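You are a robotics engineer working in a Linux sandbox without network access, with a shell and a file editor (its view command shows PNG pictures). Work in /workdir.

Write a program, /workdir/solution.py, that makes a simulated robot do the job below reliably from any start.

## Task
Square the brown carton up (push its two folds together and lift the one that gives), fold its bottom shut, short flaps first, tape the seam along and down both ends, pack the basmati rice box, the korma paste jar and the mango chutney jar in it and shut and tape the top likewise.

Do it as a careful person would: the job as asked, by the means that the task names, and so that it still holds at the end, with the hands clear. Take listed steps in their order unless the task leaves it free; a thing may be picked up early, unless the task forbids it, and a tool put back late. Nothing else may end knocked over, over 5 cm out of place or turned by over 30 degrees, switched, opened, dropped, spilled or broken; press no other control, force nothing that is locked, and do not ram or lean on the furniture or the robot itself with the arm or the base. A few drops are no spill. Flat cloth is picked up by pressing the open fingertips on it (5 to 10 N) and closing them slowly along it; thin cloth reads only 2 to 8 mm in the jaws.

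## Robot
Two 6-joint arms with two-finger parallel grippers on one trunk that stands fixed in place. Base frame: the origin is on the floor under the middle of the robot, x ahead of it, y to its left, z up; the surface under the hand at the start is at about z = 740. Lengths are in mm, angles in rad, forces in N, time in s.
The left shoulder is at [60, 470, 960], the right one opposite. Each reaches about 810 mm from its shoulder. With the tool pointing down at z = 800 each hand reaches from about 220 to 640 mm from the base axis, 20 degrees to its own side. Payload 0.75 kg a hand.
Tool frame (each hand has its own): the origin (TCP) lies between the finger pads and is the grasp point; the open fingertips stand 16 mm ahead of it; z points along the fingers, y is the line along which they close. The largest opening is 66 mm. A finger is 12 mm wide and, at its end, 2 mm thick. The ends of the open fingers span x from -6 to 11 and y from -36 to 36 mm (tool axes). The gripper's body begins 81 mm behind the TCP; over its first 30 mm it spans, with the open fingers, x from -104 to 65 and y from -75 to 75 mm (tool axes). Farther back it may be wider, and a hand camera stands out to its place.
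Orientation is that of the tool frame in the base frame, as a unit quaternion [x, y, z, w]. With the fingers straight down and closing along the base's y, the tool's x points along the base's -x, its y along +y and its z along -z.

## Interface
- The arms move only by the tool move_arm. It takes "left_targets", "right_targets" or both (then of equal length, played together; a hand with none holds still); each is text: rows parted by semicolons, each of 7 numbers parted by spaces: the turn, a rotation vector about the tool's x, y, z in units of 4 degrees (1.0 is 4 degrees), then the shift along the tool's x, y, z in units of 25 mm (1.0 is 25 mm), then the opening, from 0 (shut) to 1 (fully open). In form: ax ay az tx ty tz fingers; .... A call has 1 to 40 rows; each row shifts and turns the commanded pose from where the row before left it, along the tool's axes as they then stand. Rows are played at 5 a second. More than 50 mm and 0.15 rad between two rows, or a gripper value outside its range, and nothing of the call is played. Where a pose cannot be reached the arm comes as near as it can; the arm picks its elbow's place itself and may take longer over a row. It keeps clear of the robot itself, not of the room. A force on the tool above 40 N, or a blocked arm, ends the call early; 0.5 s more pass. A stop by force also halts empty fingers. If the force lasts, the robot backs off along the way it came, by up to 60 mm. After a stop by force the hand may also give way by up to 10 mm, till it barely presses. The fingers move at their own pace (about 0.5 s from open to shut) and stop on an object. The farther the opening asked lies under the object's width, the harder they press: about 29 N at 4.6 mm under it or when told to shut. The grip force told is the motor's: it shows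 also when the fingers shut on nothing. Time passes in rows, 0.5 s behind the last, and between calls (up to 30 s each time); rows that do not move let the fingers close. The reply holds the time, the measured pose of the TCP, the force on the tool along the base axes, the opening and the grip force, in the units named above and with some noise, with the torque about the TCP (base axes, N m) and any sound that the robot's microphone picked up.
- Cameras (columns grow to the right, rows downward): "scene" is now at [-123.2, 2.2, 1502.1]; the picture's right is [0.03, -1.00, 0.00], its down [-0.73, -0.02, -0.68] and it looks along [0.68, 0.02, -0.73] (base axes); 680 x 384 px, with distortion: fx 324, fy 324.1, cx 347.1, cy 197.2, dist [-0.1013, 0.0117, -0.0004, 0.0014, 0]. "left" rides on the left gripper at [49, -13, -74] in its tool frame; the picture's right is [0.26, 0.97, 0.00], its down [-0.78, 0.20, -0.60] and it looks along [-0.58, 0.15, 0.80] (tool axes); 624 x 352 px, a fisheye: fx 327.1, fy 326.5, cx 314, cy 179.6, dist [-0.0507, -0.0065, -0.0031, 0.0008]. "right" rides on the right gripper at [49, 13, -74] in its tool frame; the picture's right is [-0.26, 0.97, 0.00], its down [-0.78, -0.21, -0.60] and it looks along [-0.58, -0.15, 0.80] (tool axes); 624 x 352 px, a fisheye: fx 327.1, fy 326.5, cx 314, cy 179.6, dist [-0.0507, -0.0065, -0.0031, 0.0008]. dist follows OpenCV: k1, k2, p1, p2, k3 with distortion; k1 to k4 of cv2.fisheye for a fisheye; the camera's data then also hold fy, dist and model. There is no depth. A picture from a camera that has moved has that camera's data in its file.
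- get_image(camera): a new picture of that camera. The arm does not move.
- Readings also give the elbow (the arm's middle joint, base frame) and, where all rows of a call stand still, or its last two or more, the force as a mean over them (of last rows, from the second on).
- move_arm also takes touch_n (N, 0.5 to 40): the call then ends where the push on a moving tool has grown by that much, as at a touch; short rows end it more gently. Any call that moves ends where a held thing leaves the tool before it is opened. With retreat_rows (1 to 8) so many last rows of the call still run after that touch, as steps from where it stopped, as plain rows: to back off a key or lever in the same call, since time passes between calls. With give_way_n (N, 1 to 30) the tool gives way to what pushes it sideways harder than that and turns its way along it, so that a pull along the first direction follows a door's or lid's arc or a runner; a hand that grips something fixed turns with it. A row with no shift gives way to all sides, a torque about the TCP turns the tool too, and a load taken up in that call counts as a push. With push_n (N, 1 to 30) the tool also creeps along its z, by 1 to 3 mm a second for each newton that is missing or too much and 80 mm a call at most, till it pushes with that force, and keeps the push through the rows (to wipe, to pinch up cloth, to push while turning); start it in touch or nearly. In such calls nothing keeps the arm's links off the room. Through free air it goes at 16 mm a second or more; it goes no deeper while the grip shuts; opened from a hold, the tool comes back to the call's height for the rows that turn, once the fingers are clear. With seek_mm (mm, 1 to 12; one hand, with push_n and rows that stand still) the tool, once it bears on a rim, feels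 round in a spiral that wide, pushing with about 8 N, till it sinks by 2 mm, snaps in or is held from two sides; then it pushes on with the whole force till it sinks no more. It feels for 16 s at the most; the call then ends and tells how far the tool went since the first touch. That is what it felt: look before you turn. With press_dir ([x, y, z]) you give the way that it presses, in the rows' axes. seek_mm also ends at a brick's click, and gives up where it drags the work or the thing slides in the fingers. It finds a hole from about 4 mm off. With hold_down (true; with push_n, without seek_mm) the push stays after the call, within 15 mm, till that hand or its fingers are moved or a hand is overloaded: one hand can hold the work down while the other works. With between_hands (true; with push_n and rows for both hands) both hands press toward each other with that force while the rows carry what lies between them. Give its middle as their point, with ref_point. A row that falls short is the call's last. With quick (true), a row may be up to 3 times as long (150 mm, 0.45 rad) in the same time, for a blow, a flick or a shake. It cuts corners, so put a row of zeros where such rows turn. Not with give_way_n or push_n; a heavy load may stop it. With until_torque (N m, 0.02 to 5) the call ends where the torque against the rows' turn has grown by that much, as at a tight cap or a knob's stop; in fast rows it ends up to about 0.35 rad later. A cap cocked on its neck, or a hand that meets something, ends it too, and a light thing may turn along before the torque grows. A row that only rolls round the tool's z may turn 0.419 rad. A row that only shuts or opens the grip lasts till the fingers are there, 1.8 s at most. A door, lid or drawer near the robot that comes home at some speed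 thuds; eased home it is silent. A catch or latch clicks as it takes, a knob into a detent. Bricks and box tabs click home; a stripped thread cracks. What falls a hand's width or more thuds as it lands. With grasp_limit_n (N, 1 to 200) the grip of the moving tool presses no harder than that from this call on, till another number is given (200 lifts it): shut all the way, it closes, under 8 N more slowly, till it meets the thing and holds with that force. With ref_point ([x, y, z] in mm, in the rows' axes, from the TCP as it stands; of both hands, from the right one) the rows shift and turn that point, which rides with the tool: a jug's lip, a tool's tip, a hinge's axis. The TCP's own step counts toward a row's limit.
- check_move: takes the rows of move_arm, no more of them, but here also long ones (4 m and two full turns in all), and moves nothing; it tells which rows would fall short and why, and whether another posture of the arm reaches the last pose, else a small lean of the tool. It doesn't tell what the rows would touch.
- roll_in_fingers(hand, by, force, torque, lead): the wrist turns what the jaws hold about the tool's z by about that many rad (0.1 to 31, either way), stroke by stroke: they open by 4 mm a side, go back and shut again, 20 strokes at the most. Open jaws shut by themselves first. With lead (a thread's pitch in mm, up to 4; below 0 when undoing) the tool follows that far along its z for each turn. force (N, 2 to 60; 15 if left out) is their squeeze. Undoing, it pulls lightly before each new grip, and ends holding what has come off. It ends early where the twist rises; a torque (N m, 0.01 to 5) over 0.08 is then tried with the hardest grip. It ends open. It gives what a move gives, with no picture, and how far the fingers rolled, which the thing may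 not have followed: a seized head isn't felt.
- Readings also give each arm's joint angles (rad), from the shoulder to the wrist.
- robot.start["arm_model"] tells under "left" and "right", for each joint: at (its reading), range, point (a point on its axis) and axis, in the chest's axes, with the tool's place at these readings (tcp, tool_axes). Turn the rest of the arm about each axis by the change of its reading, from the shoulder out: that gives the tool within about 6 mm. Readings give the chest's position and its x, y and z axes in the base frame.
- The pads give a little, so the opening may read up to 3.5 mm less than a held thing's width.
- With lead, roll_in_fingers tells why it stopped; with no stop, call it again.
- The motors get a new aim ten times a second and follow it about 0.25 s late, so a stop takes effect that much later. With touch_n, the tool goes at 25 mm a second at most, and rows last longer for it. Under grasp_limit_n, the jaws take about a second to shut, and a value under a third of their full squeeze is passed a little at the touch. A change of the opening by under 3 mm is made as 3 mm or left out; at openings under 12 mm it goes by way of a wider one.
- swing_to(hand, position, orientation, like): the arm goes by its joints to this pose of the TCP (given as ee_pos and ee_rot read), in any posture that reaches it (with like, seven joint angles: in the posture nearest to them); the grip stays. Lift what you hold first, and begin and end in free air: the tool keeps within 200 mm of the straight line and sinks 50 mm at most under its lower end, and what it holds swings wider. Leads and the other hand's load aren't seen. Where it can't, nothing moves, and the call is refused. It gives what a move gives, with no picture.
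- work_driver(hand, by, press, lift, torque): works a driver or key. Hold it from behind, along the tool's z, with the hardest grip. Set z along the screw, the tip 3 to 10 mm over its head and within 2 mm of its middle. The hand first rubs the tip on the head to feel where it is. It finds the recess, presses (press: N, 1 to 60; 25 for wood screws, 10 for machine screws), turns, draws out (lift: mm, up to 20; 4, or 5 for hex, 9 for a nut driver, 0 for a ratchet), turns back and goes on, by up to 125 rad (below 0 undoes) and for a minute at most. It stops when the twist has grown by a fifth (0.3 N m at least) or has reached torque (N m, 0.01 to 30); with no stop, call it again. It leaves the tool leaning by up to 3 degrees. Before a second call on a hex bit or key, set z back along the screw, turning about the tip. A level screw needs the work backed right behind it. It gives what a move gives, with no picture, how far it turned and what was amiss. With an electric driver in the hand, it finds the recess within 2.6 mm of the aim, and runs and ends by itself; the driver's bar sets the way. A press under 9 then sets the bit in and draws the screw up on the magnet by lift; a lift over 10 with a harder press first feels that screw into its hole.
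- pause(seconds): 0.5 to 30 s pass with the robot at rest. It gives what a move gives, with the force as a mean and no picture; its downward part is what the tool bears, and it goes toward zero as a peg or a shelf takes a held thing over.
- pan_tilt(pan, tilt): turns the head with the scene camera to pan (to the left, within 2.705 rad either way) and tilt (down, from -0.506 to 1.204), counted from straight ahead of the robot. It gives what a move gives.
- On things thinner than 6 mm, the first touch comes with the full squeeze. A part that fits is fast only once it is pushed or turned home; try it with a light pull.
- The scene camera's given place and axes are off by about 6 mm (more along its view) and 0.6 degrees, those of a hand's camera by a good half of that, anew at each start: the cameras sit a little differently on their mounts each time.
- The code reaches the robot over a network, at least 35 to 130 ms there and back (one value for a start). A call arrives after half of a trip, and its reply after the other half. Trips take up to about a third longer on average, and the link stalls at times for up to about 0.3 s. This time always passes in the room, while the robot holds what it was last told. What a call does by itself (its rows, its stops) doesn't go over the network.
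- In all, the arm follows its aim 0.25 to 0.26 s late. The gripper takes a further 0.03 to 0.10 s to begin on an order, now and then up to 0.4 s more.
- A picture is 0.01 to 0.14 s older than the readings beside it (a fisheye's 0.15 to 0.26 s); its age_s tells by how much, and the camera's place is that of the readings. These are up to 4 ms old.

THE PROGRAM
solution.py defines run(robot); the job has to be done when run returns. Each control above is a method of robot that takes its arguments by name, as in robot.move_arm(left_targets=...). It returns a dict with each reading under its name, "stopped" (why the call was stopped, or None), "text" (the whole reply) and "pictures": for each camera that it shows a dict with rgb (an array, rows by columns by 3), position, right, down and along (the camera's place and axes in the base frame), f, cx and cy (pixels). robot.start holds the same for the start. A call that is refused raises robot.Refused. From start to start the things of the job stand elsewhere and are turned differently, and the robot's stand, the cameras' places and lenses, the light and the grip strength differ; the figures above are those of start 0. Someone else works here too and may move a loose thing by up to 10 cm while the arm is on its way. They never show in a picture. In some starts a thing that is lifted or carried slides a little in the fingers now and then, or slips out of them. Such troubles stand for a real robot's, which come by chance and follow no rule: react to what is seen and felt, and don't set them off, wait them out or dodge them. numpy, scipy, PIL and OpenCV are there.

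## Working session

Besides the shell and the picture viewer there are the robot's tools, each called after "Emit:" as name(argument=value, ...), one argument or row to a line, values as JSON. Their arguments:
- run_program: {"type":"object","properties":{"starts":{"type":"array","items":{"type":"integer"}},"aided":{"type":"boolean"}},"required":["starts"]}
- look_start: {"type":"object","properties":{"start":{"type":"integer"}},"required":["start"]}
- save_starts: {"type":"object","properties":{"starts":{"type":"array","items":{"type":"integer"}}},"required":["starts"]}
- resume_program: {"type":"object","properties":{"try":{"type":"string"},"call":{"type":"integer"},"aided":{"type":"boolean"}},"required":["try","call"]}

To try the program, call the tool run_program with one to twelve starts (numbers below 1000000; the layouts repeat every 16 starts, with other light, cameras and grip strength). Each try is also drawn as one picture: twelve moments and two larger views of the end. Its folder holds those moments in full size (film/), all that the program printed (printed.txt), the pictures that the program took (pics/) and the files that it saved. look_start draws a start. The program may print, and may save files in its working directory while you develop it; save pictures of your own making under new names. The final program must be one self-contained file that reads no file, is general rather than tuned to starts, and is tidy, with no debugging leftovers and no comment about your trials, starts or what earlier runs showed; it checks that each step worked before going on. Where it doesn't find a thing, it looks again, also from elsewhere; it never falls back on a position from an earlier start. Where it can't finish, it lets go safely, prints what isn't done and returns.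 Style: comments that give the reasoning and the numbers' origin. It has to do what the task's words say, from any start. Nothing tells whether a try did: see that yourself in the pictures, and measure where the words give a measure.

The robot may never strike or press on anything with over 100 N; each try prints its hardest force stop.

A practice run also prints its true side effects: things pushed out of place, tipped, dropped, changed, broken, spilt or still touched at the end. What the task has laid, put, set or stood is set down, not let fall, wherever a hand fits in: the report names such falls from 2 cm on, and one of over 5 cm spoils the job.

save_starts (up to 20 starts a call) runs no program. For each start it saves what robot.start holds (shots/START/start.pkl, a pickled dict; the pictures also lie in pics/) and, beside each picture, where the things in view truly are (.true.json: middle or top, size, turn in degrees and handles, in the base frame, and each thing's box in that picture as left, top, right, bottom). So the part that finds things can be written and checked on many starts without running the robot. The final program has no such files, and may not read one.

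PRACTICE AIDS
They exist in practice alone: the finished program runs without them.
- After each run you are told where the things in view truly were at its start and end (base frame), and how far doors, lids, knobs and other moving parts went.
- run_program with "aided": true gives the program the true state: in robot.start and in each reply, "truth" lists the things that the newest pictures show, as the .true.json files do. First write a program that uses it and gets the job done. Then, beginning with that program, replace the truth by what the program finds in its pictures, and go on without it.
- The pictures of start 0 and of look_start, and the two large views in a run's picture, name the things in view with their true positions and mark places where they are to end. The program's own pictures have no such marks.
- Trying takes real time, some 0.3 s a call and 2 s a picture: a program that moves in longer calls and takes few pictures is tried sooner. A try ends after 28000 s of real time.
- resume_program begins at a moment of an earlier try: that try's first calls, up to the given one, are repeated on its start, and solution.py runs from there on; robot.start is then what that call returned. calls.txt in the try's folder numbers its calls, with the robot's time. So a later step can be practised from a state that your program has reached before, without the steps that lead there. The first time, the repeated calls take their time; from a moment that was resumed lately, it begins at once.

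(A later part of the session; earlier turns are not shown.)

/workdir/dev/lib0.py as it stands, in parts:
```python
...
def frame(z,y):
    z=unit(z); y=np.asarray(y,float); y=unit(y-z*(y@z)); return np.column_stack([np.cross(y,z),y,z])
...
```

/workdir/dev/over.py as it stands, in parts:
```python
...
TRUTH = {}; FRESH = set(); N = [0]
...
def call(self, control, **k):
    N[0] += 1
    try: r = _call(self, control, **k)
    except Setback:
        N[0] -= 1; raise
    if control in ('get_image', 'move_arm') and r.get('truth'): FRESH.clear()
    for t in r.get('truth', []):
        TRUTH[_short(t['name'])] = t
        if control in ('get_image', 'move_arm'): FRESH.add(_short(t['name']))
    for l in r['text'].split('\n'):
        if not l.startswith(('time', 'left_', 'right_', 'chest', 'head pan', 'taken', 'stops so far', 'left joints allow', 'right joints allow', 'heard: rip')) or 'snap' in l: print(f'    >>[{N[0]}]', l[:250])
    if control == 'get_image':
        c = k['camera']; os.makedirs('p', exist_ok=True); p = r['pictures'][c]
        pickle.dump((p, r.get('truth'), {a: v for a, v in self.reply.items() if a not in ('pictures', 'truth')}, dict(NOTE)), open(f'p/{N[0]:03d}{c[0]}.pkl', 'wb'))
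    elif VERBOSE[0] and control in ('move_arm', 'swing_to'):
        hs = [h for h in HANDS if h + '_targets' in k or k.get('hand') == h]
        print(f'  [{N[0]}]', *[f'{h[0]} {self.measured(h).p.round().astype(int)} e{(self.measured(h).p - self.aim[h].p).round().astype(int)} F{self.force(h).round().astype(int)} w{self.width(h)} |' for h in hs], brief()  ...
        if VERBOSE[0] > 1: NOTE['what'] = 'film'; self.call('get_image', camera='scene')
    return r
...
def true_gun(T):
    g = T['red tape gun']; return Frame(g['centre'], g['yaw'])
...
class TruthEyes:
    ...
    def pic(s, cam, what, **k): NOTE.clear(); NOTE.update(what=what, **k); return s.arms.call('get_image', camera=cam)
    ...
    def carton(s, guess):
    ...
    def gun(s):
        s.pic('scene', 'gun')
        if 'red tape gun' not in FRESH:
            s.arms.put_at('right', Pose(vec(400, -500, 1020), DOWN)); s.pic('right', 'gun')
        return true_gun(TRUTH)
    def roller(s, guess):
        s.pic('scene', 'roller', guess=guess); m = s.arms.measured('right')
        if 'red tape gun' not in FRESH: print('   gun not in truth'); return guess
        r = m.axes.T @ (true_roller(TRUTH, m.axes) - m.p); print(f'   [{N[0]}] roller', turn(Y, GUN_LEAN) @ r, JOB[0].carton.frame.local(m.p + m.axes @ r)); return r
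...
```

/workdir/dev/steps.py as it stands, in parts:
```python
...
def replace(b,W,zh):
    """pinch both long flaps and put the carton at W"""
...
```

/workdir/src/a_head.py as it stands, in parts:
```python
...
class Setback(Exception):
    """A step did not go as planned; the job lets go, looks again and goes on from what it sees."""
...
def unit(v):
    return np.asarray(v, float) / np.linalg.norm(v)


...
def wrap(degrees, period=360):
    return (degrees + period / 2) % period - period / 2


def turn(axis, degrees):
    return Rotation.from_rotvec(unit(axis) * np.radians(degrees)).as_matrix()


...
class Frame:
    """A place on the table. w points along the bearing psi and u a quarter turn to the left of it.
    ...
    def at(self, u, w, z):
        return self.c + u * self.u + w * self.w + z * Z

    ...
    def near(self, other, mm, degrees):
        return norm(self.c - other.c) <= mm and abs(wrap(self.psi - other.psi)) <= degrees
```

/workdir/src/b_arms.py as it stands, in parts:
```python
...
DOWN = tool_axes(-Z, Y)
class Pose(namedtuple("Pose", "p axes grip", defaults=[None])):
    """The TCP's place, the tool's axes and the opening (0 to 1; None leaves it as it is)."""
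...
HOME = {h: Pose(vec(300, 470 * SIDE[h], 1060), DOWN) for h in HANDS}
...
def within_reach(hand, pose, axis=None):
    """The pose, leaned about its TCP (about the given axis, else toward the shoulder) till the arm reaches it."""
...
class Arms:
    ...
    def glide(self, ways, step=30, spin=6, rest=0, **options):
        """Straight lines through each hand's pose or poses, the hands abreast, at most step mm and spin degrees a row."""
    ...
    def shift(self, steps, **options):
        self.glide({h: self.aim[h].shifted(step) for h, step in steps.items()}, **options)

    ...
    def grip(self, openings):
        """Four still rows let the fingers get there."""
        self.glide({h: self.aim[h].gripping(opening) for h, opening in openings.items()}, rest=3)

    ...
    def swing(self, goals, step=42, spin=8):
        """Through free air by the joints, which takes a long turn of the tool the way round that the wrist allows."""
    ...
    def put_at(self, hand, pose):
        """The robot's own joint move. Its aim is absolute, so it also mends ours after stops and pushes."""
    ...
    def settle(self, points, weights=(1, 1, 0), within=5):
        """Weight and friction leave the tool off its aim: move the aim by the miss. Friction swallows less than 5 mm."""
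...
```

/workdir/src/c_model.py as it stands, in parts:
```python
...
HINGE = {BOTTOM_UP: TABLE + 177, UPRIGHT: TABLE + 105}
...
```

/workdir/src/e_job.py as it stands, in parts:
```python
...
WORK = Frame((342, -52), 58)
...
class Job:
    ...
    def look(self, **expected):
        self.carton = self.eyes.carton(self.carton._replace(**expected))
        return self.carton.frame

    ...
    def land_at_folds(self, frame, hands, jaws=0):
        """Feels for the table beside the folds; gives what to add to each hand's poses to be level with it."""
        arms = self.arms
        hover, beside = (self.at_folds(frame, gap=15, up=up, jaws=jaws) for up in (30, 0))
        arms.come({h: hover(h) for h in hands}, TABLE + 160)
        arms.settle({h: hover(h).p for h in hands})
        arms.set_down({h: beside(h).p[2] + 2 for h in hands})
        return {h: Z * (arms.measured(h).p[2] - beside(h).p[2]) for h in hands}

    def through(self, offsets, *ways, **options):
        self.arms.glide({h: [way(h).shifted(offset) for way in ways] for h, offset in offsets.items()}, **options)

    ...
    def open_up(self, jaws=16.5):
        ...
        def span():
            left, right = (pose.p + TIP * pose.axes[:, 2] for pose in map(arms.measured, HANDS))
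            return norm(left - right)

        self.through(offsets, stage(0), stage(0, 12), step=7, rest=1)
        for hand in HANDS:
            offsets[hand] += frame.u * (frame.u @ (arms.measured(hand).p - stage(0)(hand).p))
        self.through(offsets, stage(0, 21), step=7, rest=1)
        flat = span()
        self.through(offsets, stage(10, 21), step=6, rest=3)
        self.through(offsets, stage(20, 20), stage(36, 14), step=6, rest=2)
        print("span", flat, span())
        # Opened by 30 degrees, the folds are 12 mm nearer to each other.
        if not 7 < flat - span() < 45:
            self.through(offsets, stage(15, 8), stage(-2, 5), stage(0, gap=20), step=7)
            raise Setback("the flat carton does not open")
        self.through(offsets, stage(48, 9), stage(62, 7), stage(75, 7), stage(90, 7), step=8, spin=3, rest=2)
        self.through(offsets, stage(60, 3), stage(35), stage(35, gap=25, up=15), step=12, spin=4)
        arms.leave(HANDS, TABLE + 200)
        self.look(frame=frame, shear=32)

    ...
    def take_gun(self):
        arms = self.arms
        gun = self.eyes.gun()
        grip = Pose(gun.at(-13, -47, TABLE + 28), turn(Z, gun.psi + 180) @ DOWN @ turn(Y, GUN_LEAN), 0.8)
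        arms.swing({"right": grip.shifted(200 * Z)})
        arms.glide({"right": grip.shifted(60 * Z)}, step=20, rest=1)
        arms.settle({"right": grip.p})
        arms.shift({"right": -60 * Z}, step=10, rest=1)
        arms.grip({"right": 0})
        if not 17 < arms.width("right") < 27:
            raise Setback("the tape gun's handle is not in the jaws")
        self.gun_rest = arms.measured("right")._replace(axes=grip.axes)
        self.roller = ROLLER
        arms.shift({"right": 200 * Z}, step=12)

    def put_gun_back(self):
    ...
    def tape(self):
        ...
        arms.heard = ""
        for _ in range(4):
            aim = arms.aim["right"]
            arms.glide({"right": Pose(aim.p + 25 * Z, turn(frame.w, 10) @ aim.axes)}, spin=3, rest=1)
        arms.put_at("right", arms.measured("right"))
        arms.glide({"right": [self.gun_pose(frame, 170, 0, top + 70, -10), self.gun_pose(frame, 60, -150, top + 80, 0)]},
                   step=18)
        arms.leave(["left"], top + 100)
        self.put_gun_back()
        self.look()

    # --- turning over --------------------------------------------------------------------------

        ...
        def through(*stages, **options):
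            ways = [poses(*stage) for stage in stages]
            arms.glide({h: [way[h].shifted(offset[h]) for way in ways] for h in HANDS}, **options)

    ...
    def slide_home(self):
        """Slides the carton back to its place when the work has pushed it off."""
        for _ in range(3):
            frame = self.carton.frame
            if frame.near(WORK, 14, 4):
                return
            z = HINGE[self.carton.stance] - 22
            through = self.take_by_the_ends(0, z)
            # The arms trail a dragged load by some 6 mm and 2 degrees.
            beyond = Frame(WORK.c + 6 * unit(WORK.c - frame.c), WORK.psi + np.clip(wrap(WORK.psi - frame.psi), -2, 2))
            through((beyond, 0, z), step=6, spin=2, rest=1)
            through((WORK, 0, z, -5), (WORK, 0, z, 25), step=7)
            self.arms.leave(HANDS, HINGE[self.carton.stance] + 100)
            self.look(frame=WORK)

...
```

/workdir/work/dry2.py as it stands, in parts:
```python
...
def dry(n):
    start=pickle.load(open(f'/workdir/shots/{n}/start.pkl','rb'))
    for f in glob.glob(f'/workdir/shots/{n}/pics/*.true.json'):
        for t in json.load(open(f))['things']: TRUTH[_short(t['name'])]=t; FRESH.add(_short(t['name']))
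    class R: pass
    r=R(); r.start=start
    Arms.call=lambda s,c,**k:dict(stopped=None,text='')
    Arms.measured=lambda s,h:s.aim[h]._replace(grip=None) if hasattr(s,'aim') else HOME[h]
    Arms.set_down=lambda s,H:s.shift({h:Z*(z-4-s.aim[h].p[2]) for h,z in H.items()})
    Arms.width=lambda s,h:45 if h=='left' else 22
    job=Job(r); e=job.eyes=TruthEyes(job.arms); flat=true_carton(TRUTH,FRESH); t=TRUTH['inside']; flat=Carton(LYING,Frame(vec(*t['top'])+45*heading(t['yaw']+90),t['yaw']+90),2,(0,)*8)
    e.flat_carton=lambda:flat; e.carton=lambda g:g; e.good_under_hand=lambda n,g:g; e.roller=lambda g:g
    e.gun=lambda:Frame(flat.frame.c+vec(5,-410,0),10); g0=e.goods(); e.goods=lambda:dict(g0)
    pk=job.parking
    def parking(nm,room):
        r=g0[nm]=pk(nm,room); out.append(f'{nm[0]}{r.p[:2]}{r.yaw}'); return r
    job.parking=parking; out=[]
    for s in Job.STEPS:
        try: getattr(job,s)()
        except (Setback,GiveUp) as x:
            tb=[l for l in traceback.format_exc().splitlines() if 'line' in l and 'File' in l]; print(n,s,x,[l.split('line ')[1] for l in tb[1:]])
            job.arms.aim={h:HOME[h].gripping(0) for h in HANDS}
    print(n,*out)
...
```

```bash
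cd /workdir && ./rr 170
```

```text
#### 102_start2
== 14 fold_top @336 t=640 real 323
   [337] upright [329.8 -41.1] psi 56.0 sh 89 flaps [ 90  90  90  90 -36 -34 -38 -41] tilt 1 z 793 
  [338] l [153 186 964] e[ 0  0 -1] F[0 0 5] w0.0 | r [ 394 -217  960] e[-4 -4 -5] F[-8 -5 -1] w0.0 | (330,-41) 56 t0 btf=-41 ftf=-38 ltf=-36 lw=89 rtf=-34
  [339] l [186  83 895] e[ 0  1 -2] F[ 0 -1  4] w0.0 | r [ 486 -147  895] e[ 0 -1 -3] F[-4 -3  2] w0.0 | (330,-41) 56 t0 btf=-41 ftf=-38 ltf=-36 lw=89 rtf=-34
  [340] l [292  11 853] e[-2  2 -4] F[-3  5  6] w0.0 | r [382 -79 855] e[ 5 -6 -2] F[ 2 -1  6] w0.0 | (330,-41) 56 t0 btf=-41 ftf=-38 ltf=94 lw=89 rtf=84
  [341] l [293  14 840] e[ 3  2 -3] F[-1  6  3] w0.0 | r [399 -86 811] e[-29  23   0] F[-17  -5  13] w0.0 | (332,-41) 57 t0 ftf=-38 ltf=109 lw=89 rtf=147
  [342] r [384 -85 860] e[ -4  -5 -24] F[ 0  1 -5] w0.0 | (332,-41) 57 t0 btf=-41 ftf=-38 ltf=109 lw=89 rtf=83
  [343] r [ 315 -164  952] e[ -2   0 -13] F[9 8 0] w0.0 | (332,-41) 57 t0 btf=-41 ftf=-38 ltf=109 lw=89 rtf=83
  [344] r [ 302 -469 1056] e[ -15 -305   91] F[6 0 3] w0.0 | 
  [345] r [ 198 -276  961] e[-1 -2 -4] F[6 2 1] w0.0 | (332,-41) 57 t0 btf=-41 ftf=-38 ltf=109 lw=89 rtf=83
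  [346] r [ 262 -185  898] e[-1 -1 -1] F[2 1 4] w0.0 | (332,-41) 57 t0 btf=-41 ftf=-38 ltf=109 lw=89 rtf=83
  [347] r [336 -71 852] e[-3  0  0] F[-2 -3  9] w0.0 | (333,-39) 58 t0 ftf=-38 ltf=109 lw=90
  [348] l [241 111 954] e[  1   0 -11] F[  4 -10   0] w0.0 | (333,-38) 58 t0 ftf=-38
  [349] l [ 302  469 1057] e[ 62 359  92] F[ 7 -1  3] w0.0 | 
  [350] l [324 186 962] e[ 1  3 -3] F[0 0 4] w0.0 | (333,-38) 58 t0 ftf=-38
  [351] l [396 104 893] e[-1  2 -6] F[1 0 5] w0.0 | (333,-38) 58 t0 ftf=-38
  [352] l [332  -7 862] e[12  4 10] F[-2 10 18] w0.0 | (333,-39) 58 t0 lw=90
  [353] l [327   7 909] e[ -4   3 -23] F[ 2 -1 -6] w0.0 | r [324 -88 913] e[ -4  -2 -19] F[ 1  1 -6] w0.0 | (333,-39) 58 t0 btf=52 ftf=48 ltf=87 lw=90 rtf=87
  [354] l [272  99 952] e[ -4   0 -13] F[ 6 -8  0] w0.0 | r [ 264 -176  958] e[-1  0 -7] F[ 7  7 -1] w0.0 | (333,-39) 58 t0 btf=52 ftf=48 ltf=87 lw=90 rtf=87
  [355] l [ 299  469 1052] e[ 23 370  87] F[ 2  0 -6] w0.0 | 
  [356] r [ 300 -469 1052] e[  34 -293   87] F[ 2  0 -5] w0.0 | 
   [357] upright [333.5 -38. ] psi 58.2 sh 90 flaps [90 90 90 90 87 87 48 52] tilt 1 z 793 
== 15 tape @357 t=705 real 474
  [358] l [173 143 945] e[-1  1  0] F[0 0 4] w0.0 | r [ 367 -195  940] e[-5 -5 -5] F[-8 -5  1] w0.0 | (333,-39) 58 t0 btf=52 ftf=48 ltf=87 lw=90 rtf=87
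  [359] l [208  42 834] e[-2  4 -2] F[ 0 -2  5] w0.0 | r [ 454 -119  833] e[ 0 -2 -4] F[2 0 3] w0.0 | (333,-38) 58 t0 btf=52 ftf=48 ltf=87 lw=90 rtf=87
  [360] l [226  23 826] e[-18   5 -10] F[-10  17   6] w0.0 | r [ 436 -117  819] e[ 16 -20 -17] F[17  3 -4] w0.0 | (336,-45) 59 t0 btf=52 ftf=48 ltf=87 lw=90 rtf=87
  [361] l [236   2 826] e[-20   3 -10] F[-10  16   4] w0.0 | r [ 447 -135  819] e[ 16 -18 -17] F[15  2 -6] w0.0 | (346,-64) 60 t0 btf=52 ftf=48 ltf=87 lw=90 rtf=87
  [362] l [218  31 822] e[  1   5 -14] F[  2 -10  -6] w0.0 | r [ 462 -135  828] e[-3 -1 -8] F[-11  -5   2] w0.0 | (344,-63) 59 t0 btf=52 ftf=48 ltf=87 lw=90 rtf=87
  [363] l [180 131 936] e[-1  1 -9] F[ 0 -9 -1] w0.0 | r [ 379 -205  934] e[  0  -1 -11] F[10  5 -2] w0.0 | (344,-63) 59 t0 btf=52 ftf=48 ltf=87 lw=90 rtf=87
  [364] l [ 299  470 1052] e[119 340 107] F[ 1  0 -5] w0.0 | 
  [365] r [ 302 -468 1056] e[ -78 -265  111] F[8 0 3] w0.0 | 
   [366] upright [343.5 -62.6] psi 59.2 sh 90 flaps [90 90 90 90 87 87 48 52] tilt 1 z 793 
  [367] l [229  84 946] e[-1  5 -1] F[ 0 -1  5] w65.9 | (343,-63) 59 t0 btf=52 ftf=48 ltf=87 lw=90 rtf=87
  [368] l [273 -15 928] e[-2  6 -8] F[-3 10  1] w65.9 | (344,-63) 59 t0 btf=52 ftf=48 ltf=87 lw=90 rtf=87
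  [369] l [275 -23 928] e[-2  5 -8] F[-3 11 -1] w65.9 | (344,-63) 59 t0 btf=52 ftf=48 ltf=87 lw=90 rtf=87
  [370] l [277 -30 864] e[ 0 -2 10] F[-3  3 18] w65.2 | (344,-63) 59 t0 ftf=88 lw=90
  [371] l [275 -34 863] e[-2 -6  9] F[-2 -2 13] w43.9 | (344,-62) 59 t0 lw=90
   [372] upright [343.5 -62.5] psi 59.2 sh 90 flaps [90 90 90 90 90 90 90 90] tilt 0 z 792 
  [374] r [ 396 -499 1014] e[ 96 -29 -46] F[-7  2 -2] w0.0 | 
  [376] r [ 422 -643  959] e[-1  3 -9] F[ 7 -7 -2] w53.3 | (343,-62) 59 t0 lw=90
  [377] r [ 423 -645  827] e[ 0  1 -1] F[2 0 3] w53.3 | (343,-62) 59 t0 lw=90
  [378] r [ 417 -642  766] e[-6  4 -2] F[-2  3  5] w53.3 | (343,-62) 59 t0 lw=90
  [379] r [ 417 -642  765] e[-5  4 -3] F[-2  2  4] w22.0 | (343,-62) 59 t0 lw=90
  [380] r [ 416 -644  948] e[ -7   2 -20] F[  2   0 -11] w21.6 | (343,-62) 59 t0 lw=90
  [381] r [ 556 -239 1018] e[ -3  -1 -16] F[-12  -1  -6] w21.6 | (343,-62) 59 t0 lw=90
  [382] r [ 578 -209  981] e[ -4  -4 -18] F[-14  -4  -4] w21.6 | (343,-62) 59 t0 lw=90
   [383] roller [178.6  37.3  12.6] [-166.2    0.6  835.4]
   [384] roller [178.6  37.3  12.6] [-166.2    0.6  835.4]
  [385] r [ 568 -201  943] e[ -1  -4 -15] F[3 0 0] w21.6 | (343,-62) 59 t0 lw=90
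   [386] roller [177.8  36.3  16.2] [-154.9    7.1  797.4]
  [387] r [ 558 -203  925] e[ -3  -2 -30] F[16  3 -6] w21.6 | (343,-62) 59 t0 lw=90
  [388] r [ 524 -193  929] e[ 12 -21 -27] F[19  0 -6] w22.0 | (343,-62) 59 t0 lw=90
    >>[389] heard: rip, snap, rip
  [389] r [ 523 -190  954] e[  9 -21 -32] F[  7  -2 -11] w22.0 | (343,-62) 59 t0 lw=90
  [390] r [ 526 -186  983] e[ 11 -20 -32] F[  7  -2 -12] w22.0 | (343,-62) 59 t0 lw=90
  [391] r [ 514 -165 1012] e[ -2   0 -32] F[ 0  1 -9] w22.0 | (343,-62) 59 t0 lw=90
  [392] r [ 482 -144 1041] e[  1   0 -25] F[14  6 -3] w22.0 | (343,-62) 59 t0 lw=90
  [393] r [ 482 -144 1032] e[  1   0 -24] F[12  5  3] w21.6 | (343,-62) 59 t0 lw=90
  [394] r [ 487 -156 1031] e[-3  4  7] F[6 5 2] w21.6 | (343,-62) 59 t0 lw=90
  [395] r [ 444 -139 1032] e[ 5 -5  9] F[10  4  3] w21.6 | (343,-62) 59 t0 lw=90
  [396] r [ 385 -103 1033] e[0 1 9] F[9 5 4] w21.6 | (343,-62) 59 t0 lw=90
  [397] l [274 -22 875] e[ -3   6 -24] F[ 0 -1 -7] w43.2 | (343,-62) 59 t0 lw=90
  [398] l [334  17 886] e[-3  2 -8] F[-8  7  1] w65.9 | (343,-62) 59 t0 lw=90
  [399] l [339  12 862] e[ 1 -3 10] F[-2  2 14] w65.9 | (343,-62) 59 t0 lw=90
   [400] upright [343.4 -62.1] psi 59.3 sh 90 flaps [90 90 90 90 90 90 90 90] tilt 0 z 792 
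   [401] roller [183.3  39.2   5.4] [ 19.4 -10.  861.2]
  [402] r [ 349  -74 1033] e[0 0 8] F[7 6 4] w21.6 | (343,-62) 59 t0 lw=90
  [403] r [ 304  -46 1031] e[-6  2  6] F[2 4 0] w21.6 | (343,-62) 59 t0 lw=90
  [404] r [ 304  -48 1040] e[ 0 -2 -9] F[  0   2 -11] w21.6 | (343,-62) 59 t0 lw=90
  [405] r [ 197   14 1061] e[ 3 -5  4] F[  0 -11  -7] w21.6 | (343,-62) 59 t0 lw=90
  [406] r [ 120   60 1010] e[ 3 -5  3] F[  3 -12  -4] w21.6 | (343,-62) 59 t0 lw=90
   [407] roller [205.4  41.1  -8.7] [107.9 -24.3 861.6]
  [408] r [105  98 988] e[ 4 -5  3] F[  4 -15  -4] w21.6 | (343,-62) 59 t0 lw=90
   [409] roller [204.7  41.5  -9.3] [138.2   1.4 841.4]
  [410] r [111  87 976] e[ -1 -10 -10] F[-8 18 -7] w21.6 | (343,-62) 59 t0 lw=90
  [411] r [113  84 963] e[-5  1  3] F[-9 15 -7] w22.0 | (343,-62) 59 t0 lw=90
  [412] r [115  82 955] e[-4  2  6] F[-7 11 -4] w22.0 | (343,-62) 59 t0 lw=90
    >>[413] heard: snap, rip
  [413] r [118  79 945] e[-4  1  6] F[-7  7 -2] w22.3 | (343,-62) 59 t0 lw=90
  [414] r [122  77 934] e[-3  2  4] F[-6  3  1] w22.7 | (344,-62) 59 t0 lw=90
  [415] r [121  85 930] e[17 -3 -4] F[  2 -13  -2] w23.0 | (344,-62) 59 t0 lw=90
  [416] r [121  87 940] e[ 18  -1 -20] F[-4 15 -9] w22.3 | (344,-62) 59 t0 lw=90
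  [417] r [122  89 965] e[ 19   0 -19] F[-2 15 -8] w22.3 | (344,-62) 59 t0 lw=90
  [418] r [131  88 990] e[ 27   0 -19] F[ 0 15 -6] w21.6 | (344,-62) 59 t0 lw=90
  [419] r [ 149   85 1012] e[ 45  -3 -22] F[  6   7 -10] w21.6 | (344,-62) 59 t0 lw=90
  [420] r [ 151   84 1004] e[ 47  -5 -30] F[ 2  1 -1] w21.6 | 
    >>[421] heard: snap
  [421] r [ 257 -170 1119] e[  1   4 -12] F[5 7 0] w21.6 | (344,-62) 59 t0 lw=90
  [422] l [280 110 935] e[  0   1 -12] F[ 9 -7 -3] w65.9 | (344,-62) 59 t0 lw=90
  [423] l [ 302  469 1056] e[ 22 360 109] F[ 7 -1  2] w65.9 | 
  [424] r [ 436 -588  972] e[ 0  1 -6] F[ 0 -1  0] w21.6 | (344,-62) 59 t1 
  [425] r [ 415 -642  959] e[-2  0 -6] F[-1  0  1] w21.6 | (344,-62) 59 t1 
  [426] r [ 414 -640  791] e[-4  2 -4] F[-2  2  4] w21.6 | (344,-62) 59 t1 
  [427] r [ 413 -638  775] e[-4  3 -4] F[-4  3  4] w21.6 | (344,-62) 59 t1 
  [428] r [ 413 -638  771] e[-5  3 -3] F[-5  4  4] w21.6 | (344,-62) 59 t1 
  [429] r [ 413 -638  768] e[-4  3 -3] F[-5  3  5] w21.6 | (344,-62) 59 t1 
  [430] r [ 414 -639  765] e[-3  2 -2] F[-6  4 12] w21.6 | (344,-62) 59 t1 
  [431] r [ 414 -639  764] e[-3  2 -3] F[-4  3  5] w52.6 | (344,-62) 59 t1 
  [432] r [ 413 -639  904] e[ -4   3 -13] F[ 0  0 -6] w52.6 | (344,-62) 59 t1 
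  [433] r [ 299 -470 1052] e[-118  171  135] F[ 2  0 -4] w52.6 | 
   [434] upright [343.5 -61.6] psi 59.2 sh 90 flaps [90 90 90 90 90 90 90 90] tilt 1 z 793 
== done @ 434 real 875
```

View /workdir/runs/102_start2/film.png

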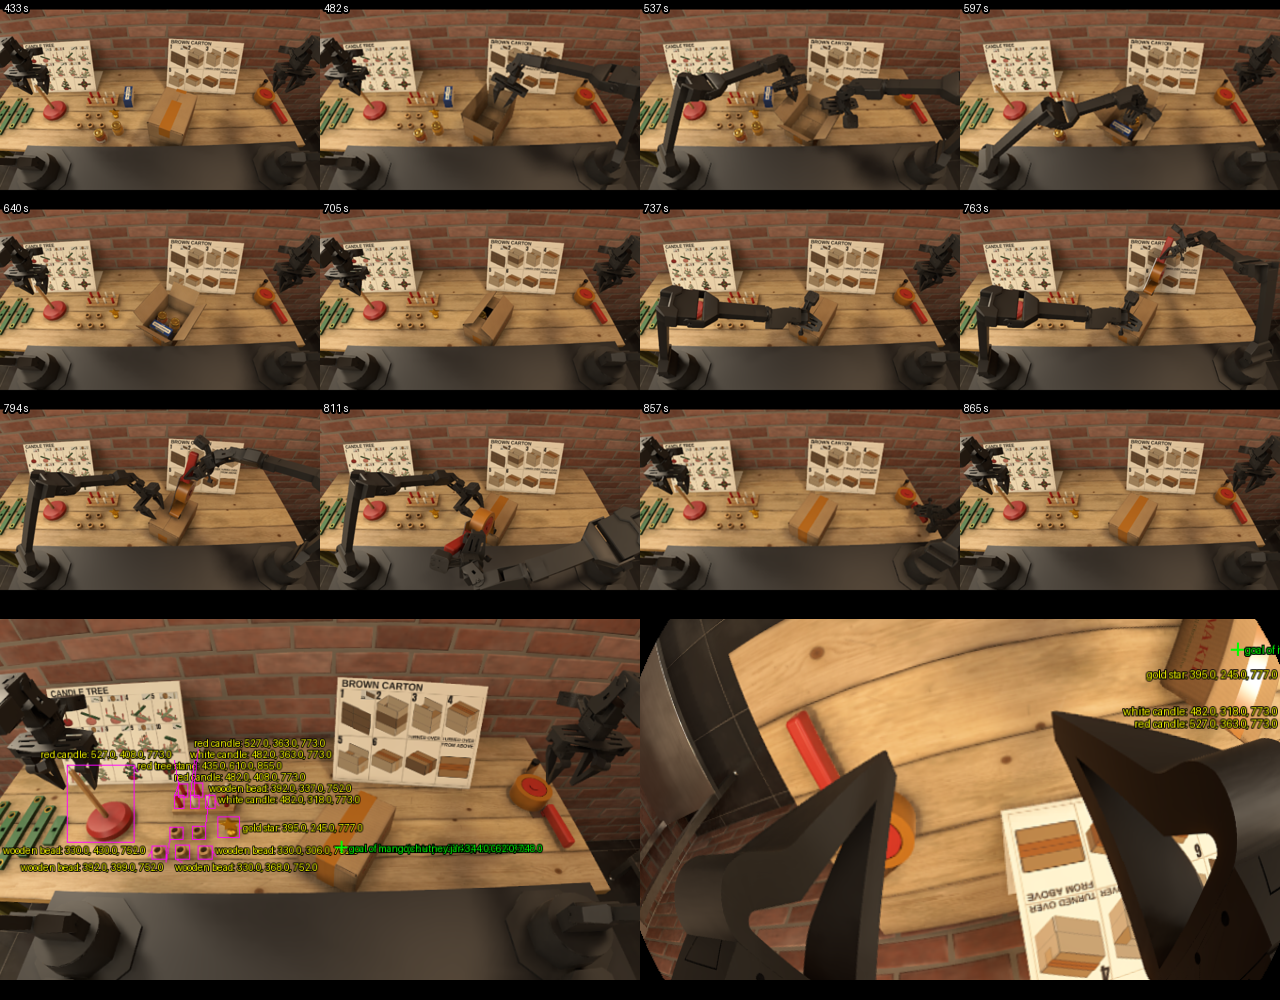

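```bash
cd /workdir && python3 - <<'E'
s=open('src/e_job.py').read()
s=s.replace('''            # The arms trail a dragged load by some 6 mm and 2 degrees.
            beyond = Frame(WORK.c + 6 * unit(WORK.c - frame.c), WORK.psi + np.clip(wrap(WORK.psi - frame.psi), -2, 2))
            through((beyond, 0, z), step=6, spin=2, rest=1)
            through((WORK, 0, z, -5), (WORK, 0, z, 25), step=7)
''','''            through((WORK, 4, z), step=6, spin=2, rest=1)
            through((WORK, 4, z, 25), step=7)
''')
s=s.replace('''        self.put_gun_back()
        self.look()
''','''        self.put_gun_back()
        self.look()
        self.eyes.tape_on(self.carton)
''')
s=s.replace('''        arms.settle({"right": grip.p})
        arms.shift({"right": -60 * Z}, step=10, rest=1)
''','''        arms.settle({"right": grip.p})
        self.eyes.gun_under_hand(gun)
        arms.shift({"right": -60 * Z}, step=10, rest=1)
''')
s=s.replace('''        arms.settle({h: hover(h).p for h in hands})
        arms.set_down''','''        arms.settle({h: hover(h).p for h in hands})
        if not self.look().near(frame, 10, 4):
            raise Setback("the carton has been moved")
        arms.set_down''')
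s=s.replace('''        print("span", flat, span())
''','')
open('src/e_job.py','w').write(s)
s=open('dev/over.py').read()
s=s.replace('''    def roller(s, guess):''','''    def gun_under_hand(s, gun):
        s.pic('right', 'gun hover', guess=(gun.c, gun.psi)); g = true_gun(TRUTH)
        if not g.near(gun, 3, 2): print('   GUN MOVED', g.c, gun.c)
        return g
    def tape_on(s, carton):
        a, f = s.arms, carton.frame; pose = within_reach('right', Pose(f.at(-205, -15, HINGE[carton.stance] + 60), turn(Z, f.psi + 90) @ DOWN, 1))
        a.swing({'right': pose}); a.glide({'right': pose}, rest=1); s.pic('right', 'far end', guess=(carton.stance, f.c, f.psi)); a.put_at('right', HOME['right'])
    def roller(s, guess):''')
s=s.replace("or 'snap' in l: print","or 'snap' in l or 'thud' in l: print")
open('dev/over.py','w').write(s)
E
sed -i 's/e.roller=lambda g:g/e.roller=lambda g:g; e.gun_under_hand=lambda g:g; e.pic=lambda *a,**k:0/' work/dry2.py; ./bld && python3 work/dry2.py 2 | grep -v 'star\|span'; ./bld loud=2:1,3:1,4:1,5:1,6:1,7:1,8:1,9:1,10:1,11:1,12:1,13:1,14:1,15:1,1:1
```

```text
2 open_up the flat carton does not open ['657, in open_up']
2 k[276. 188.]0 r[516. 180.]0 m[260. 276.]0
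```

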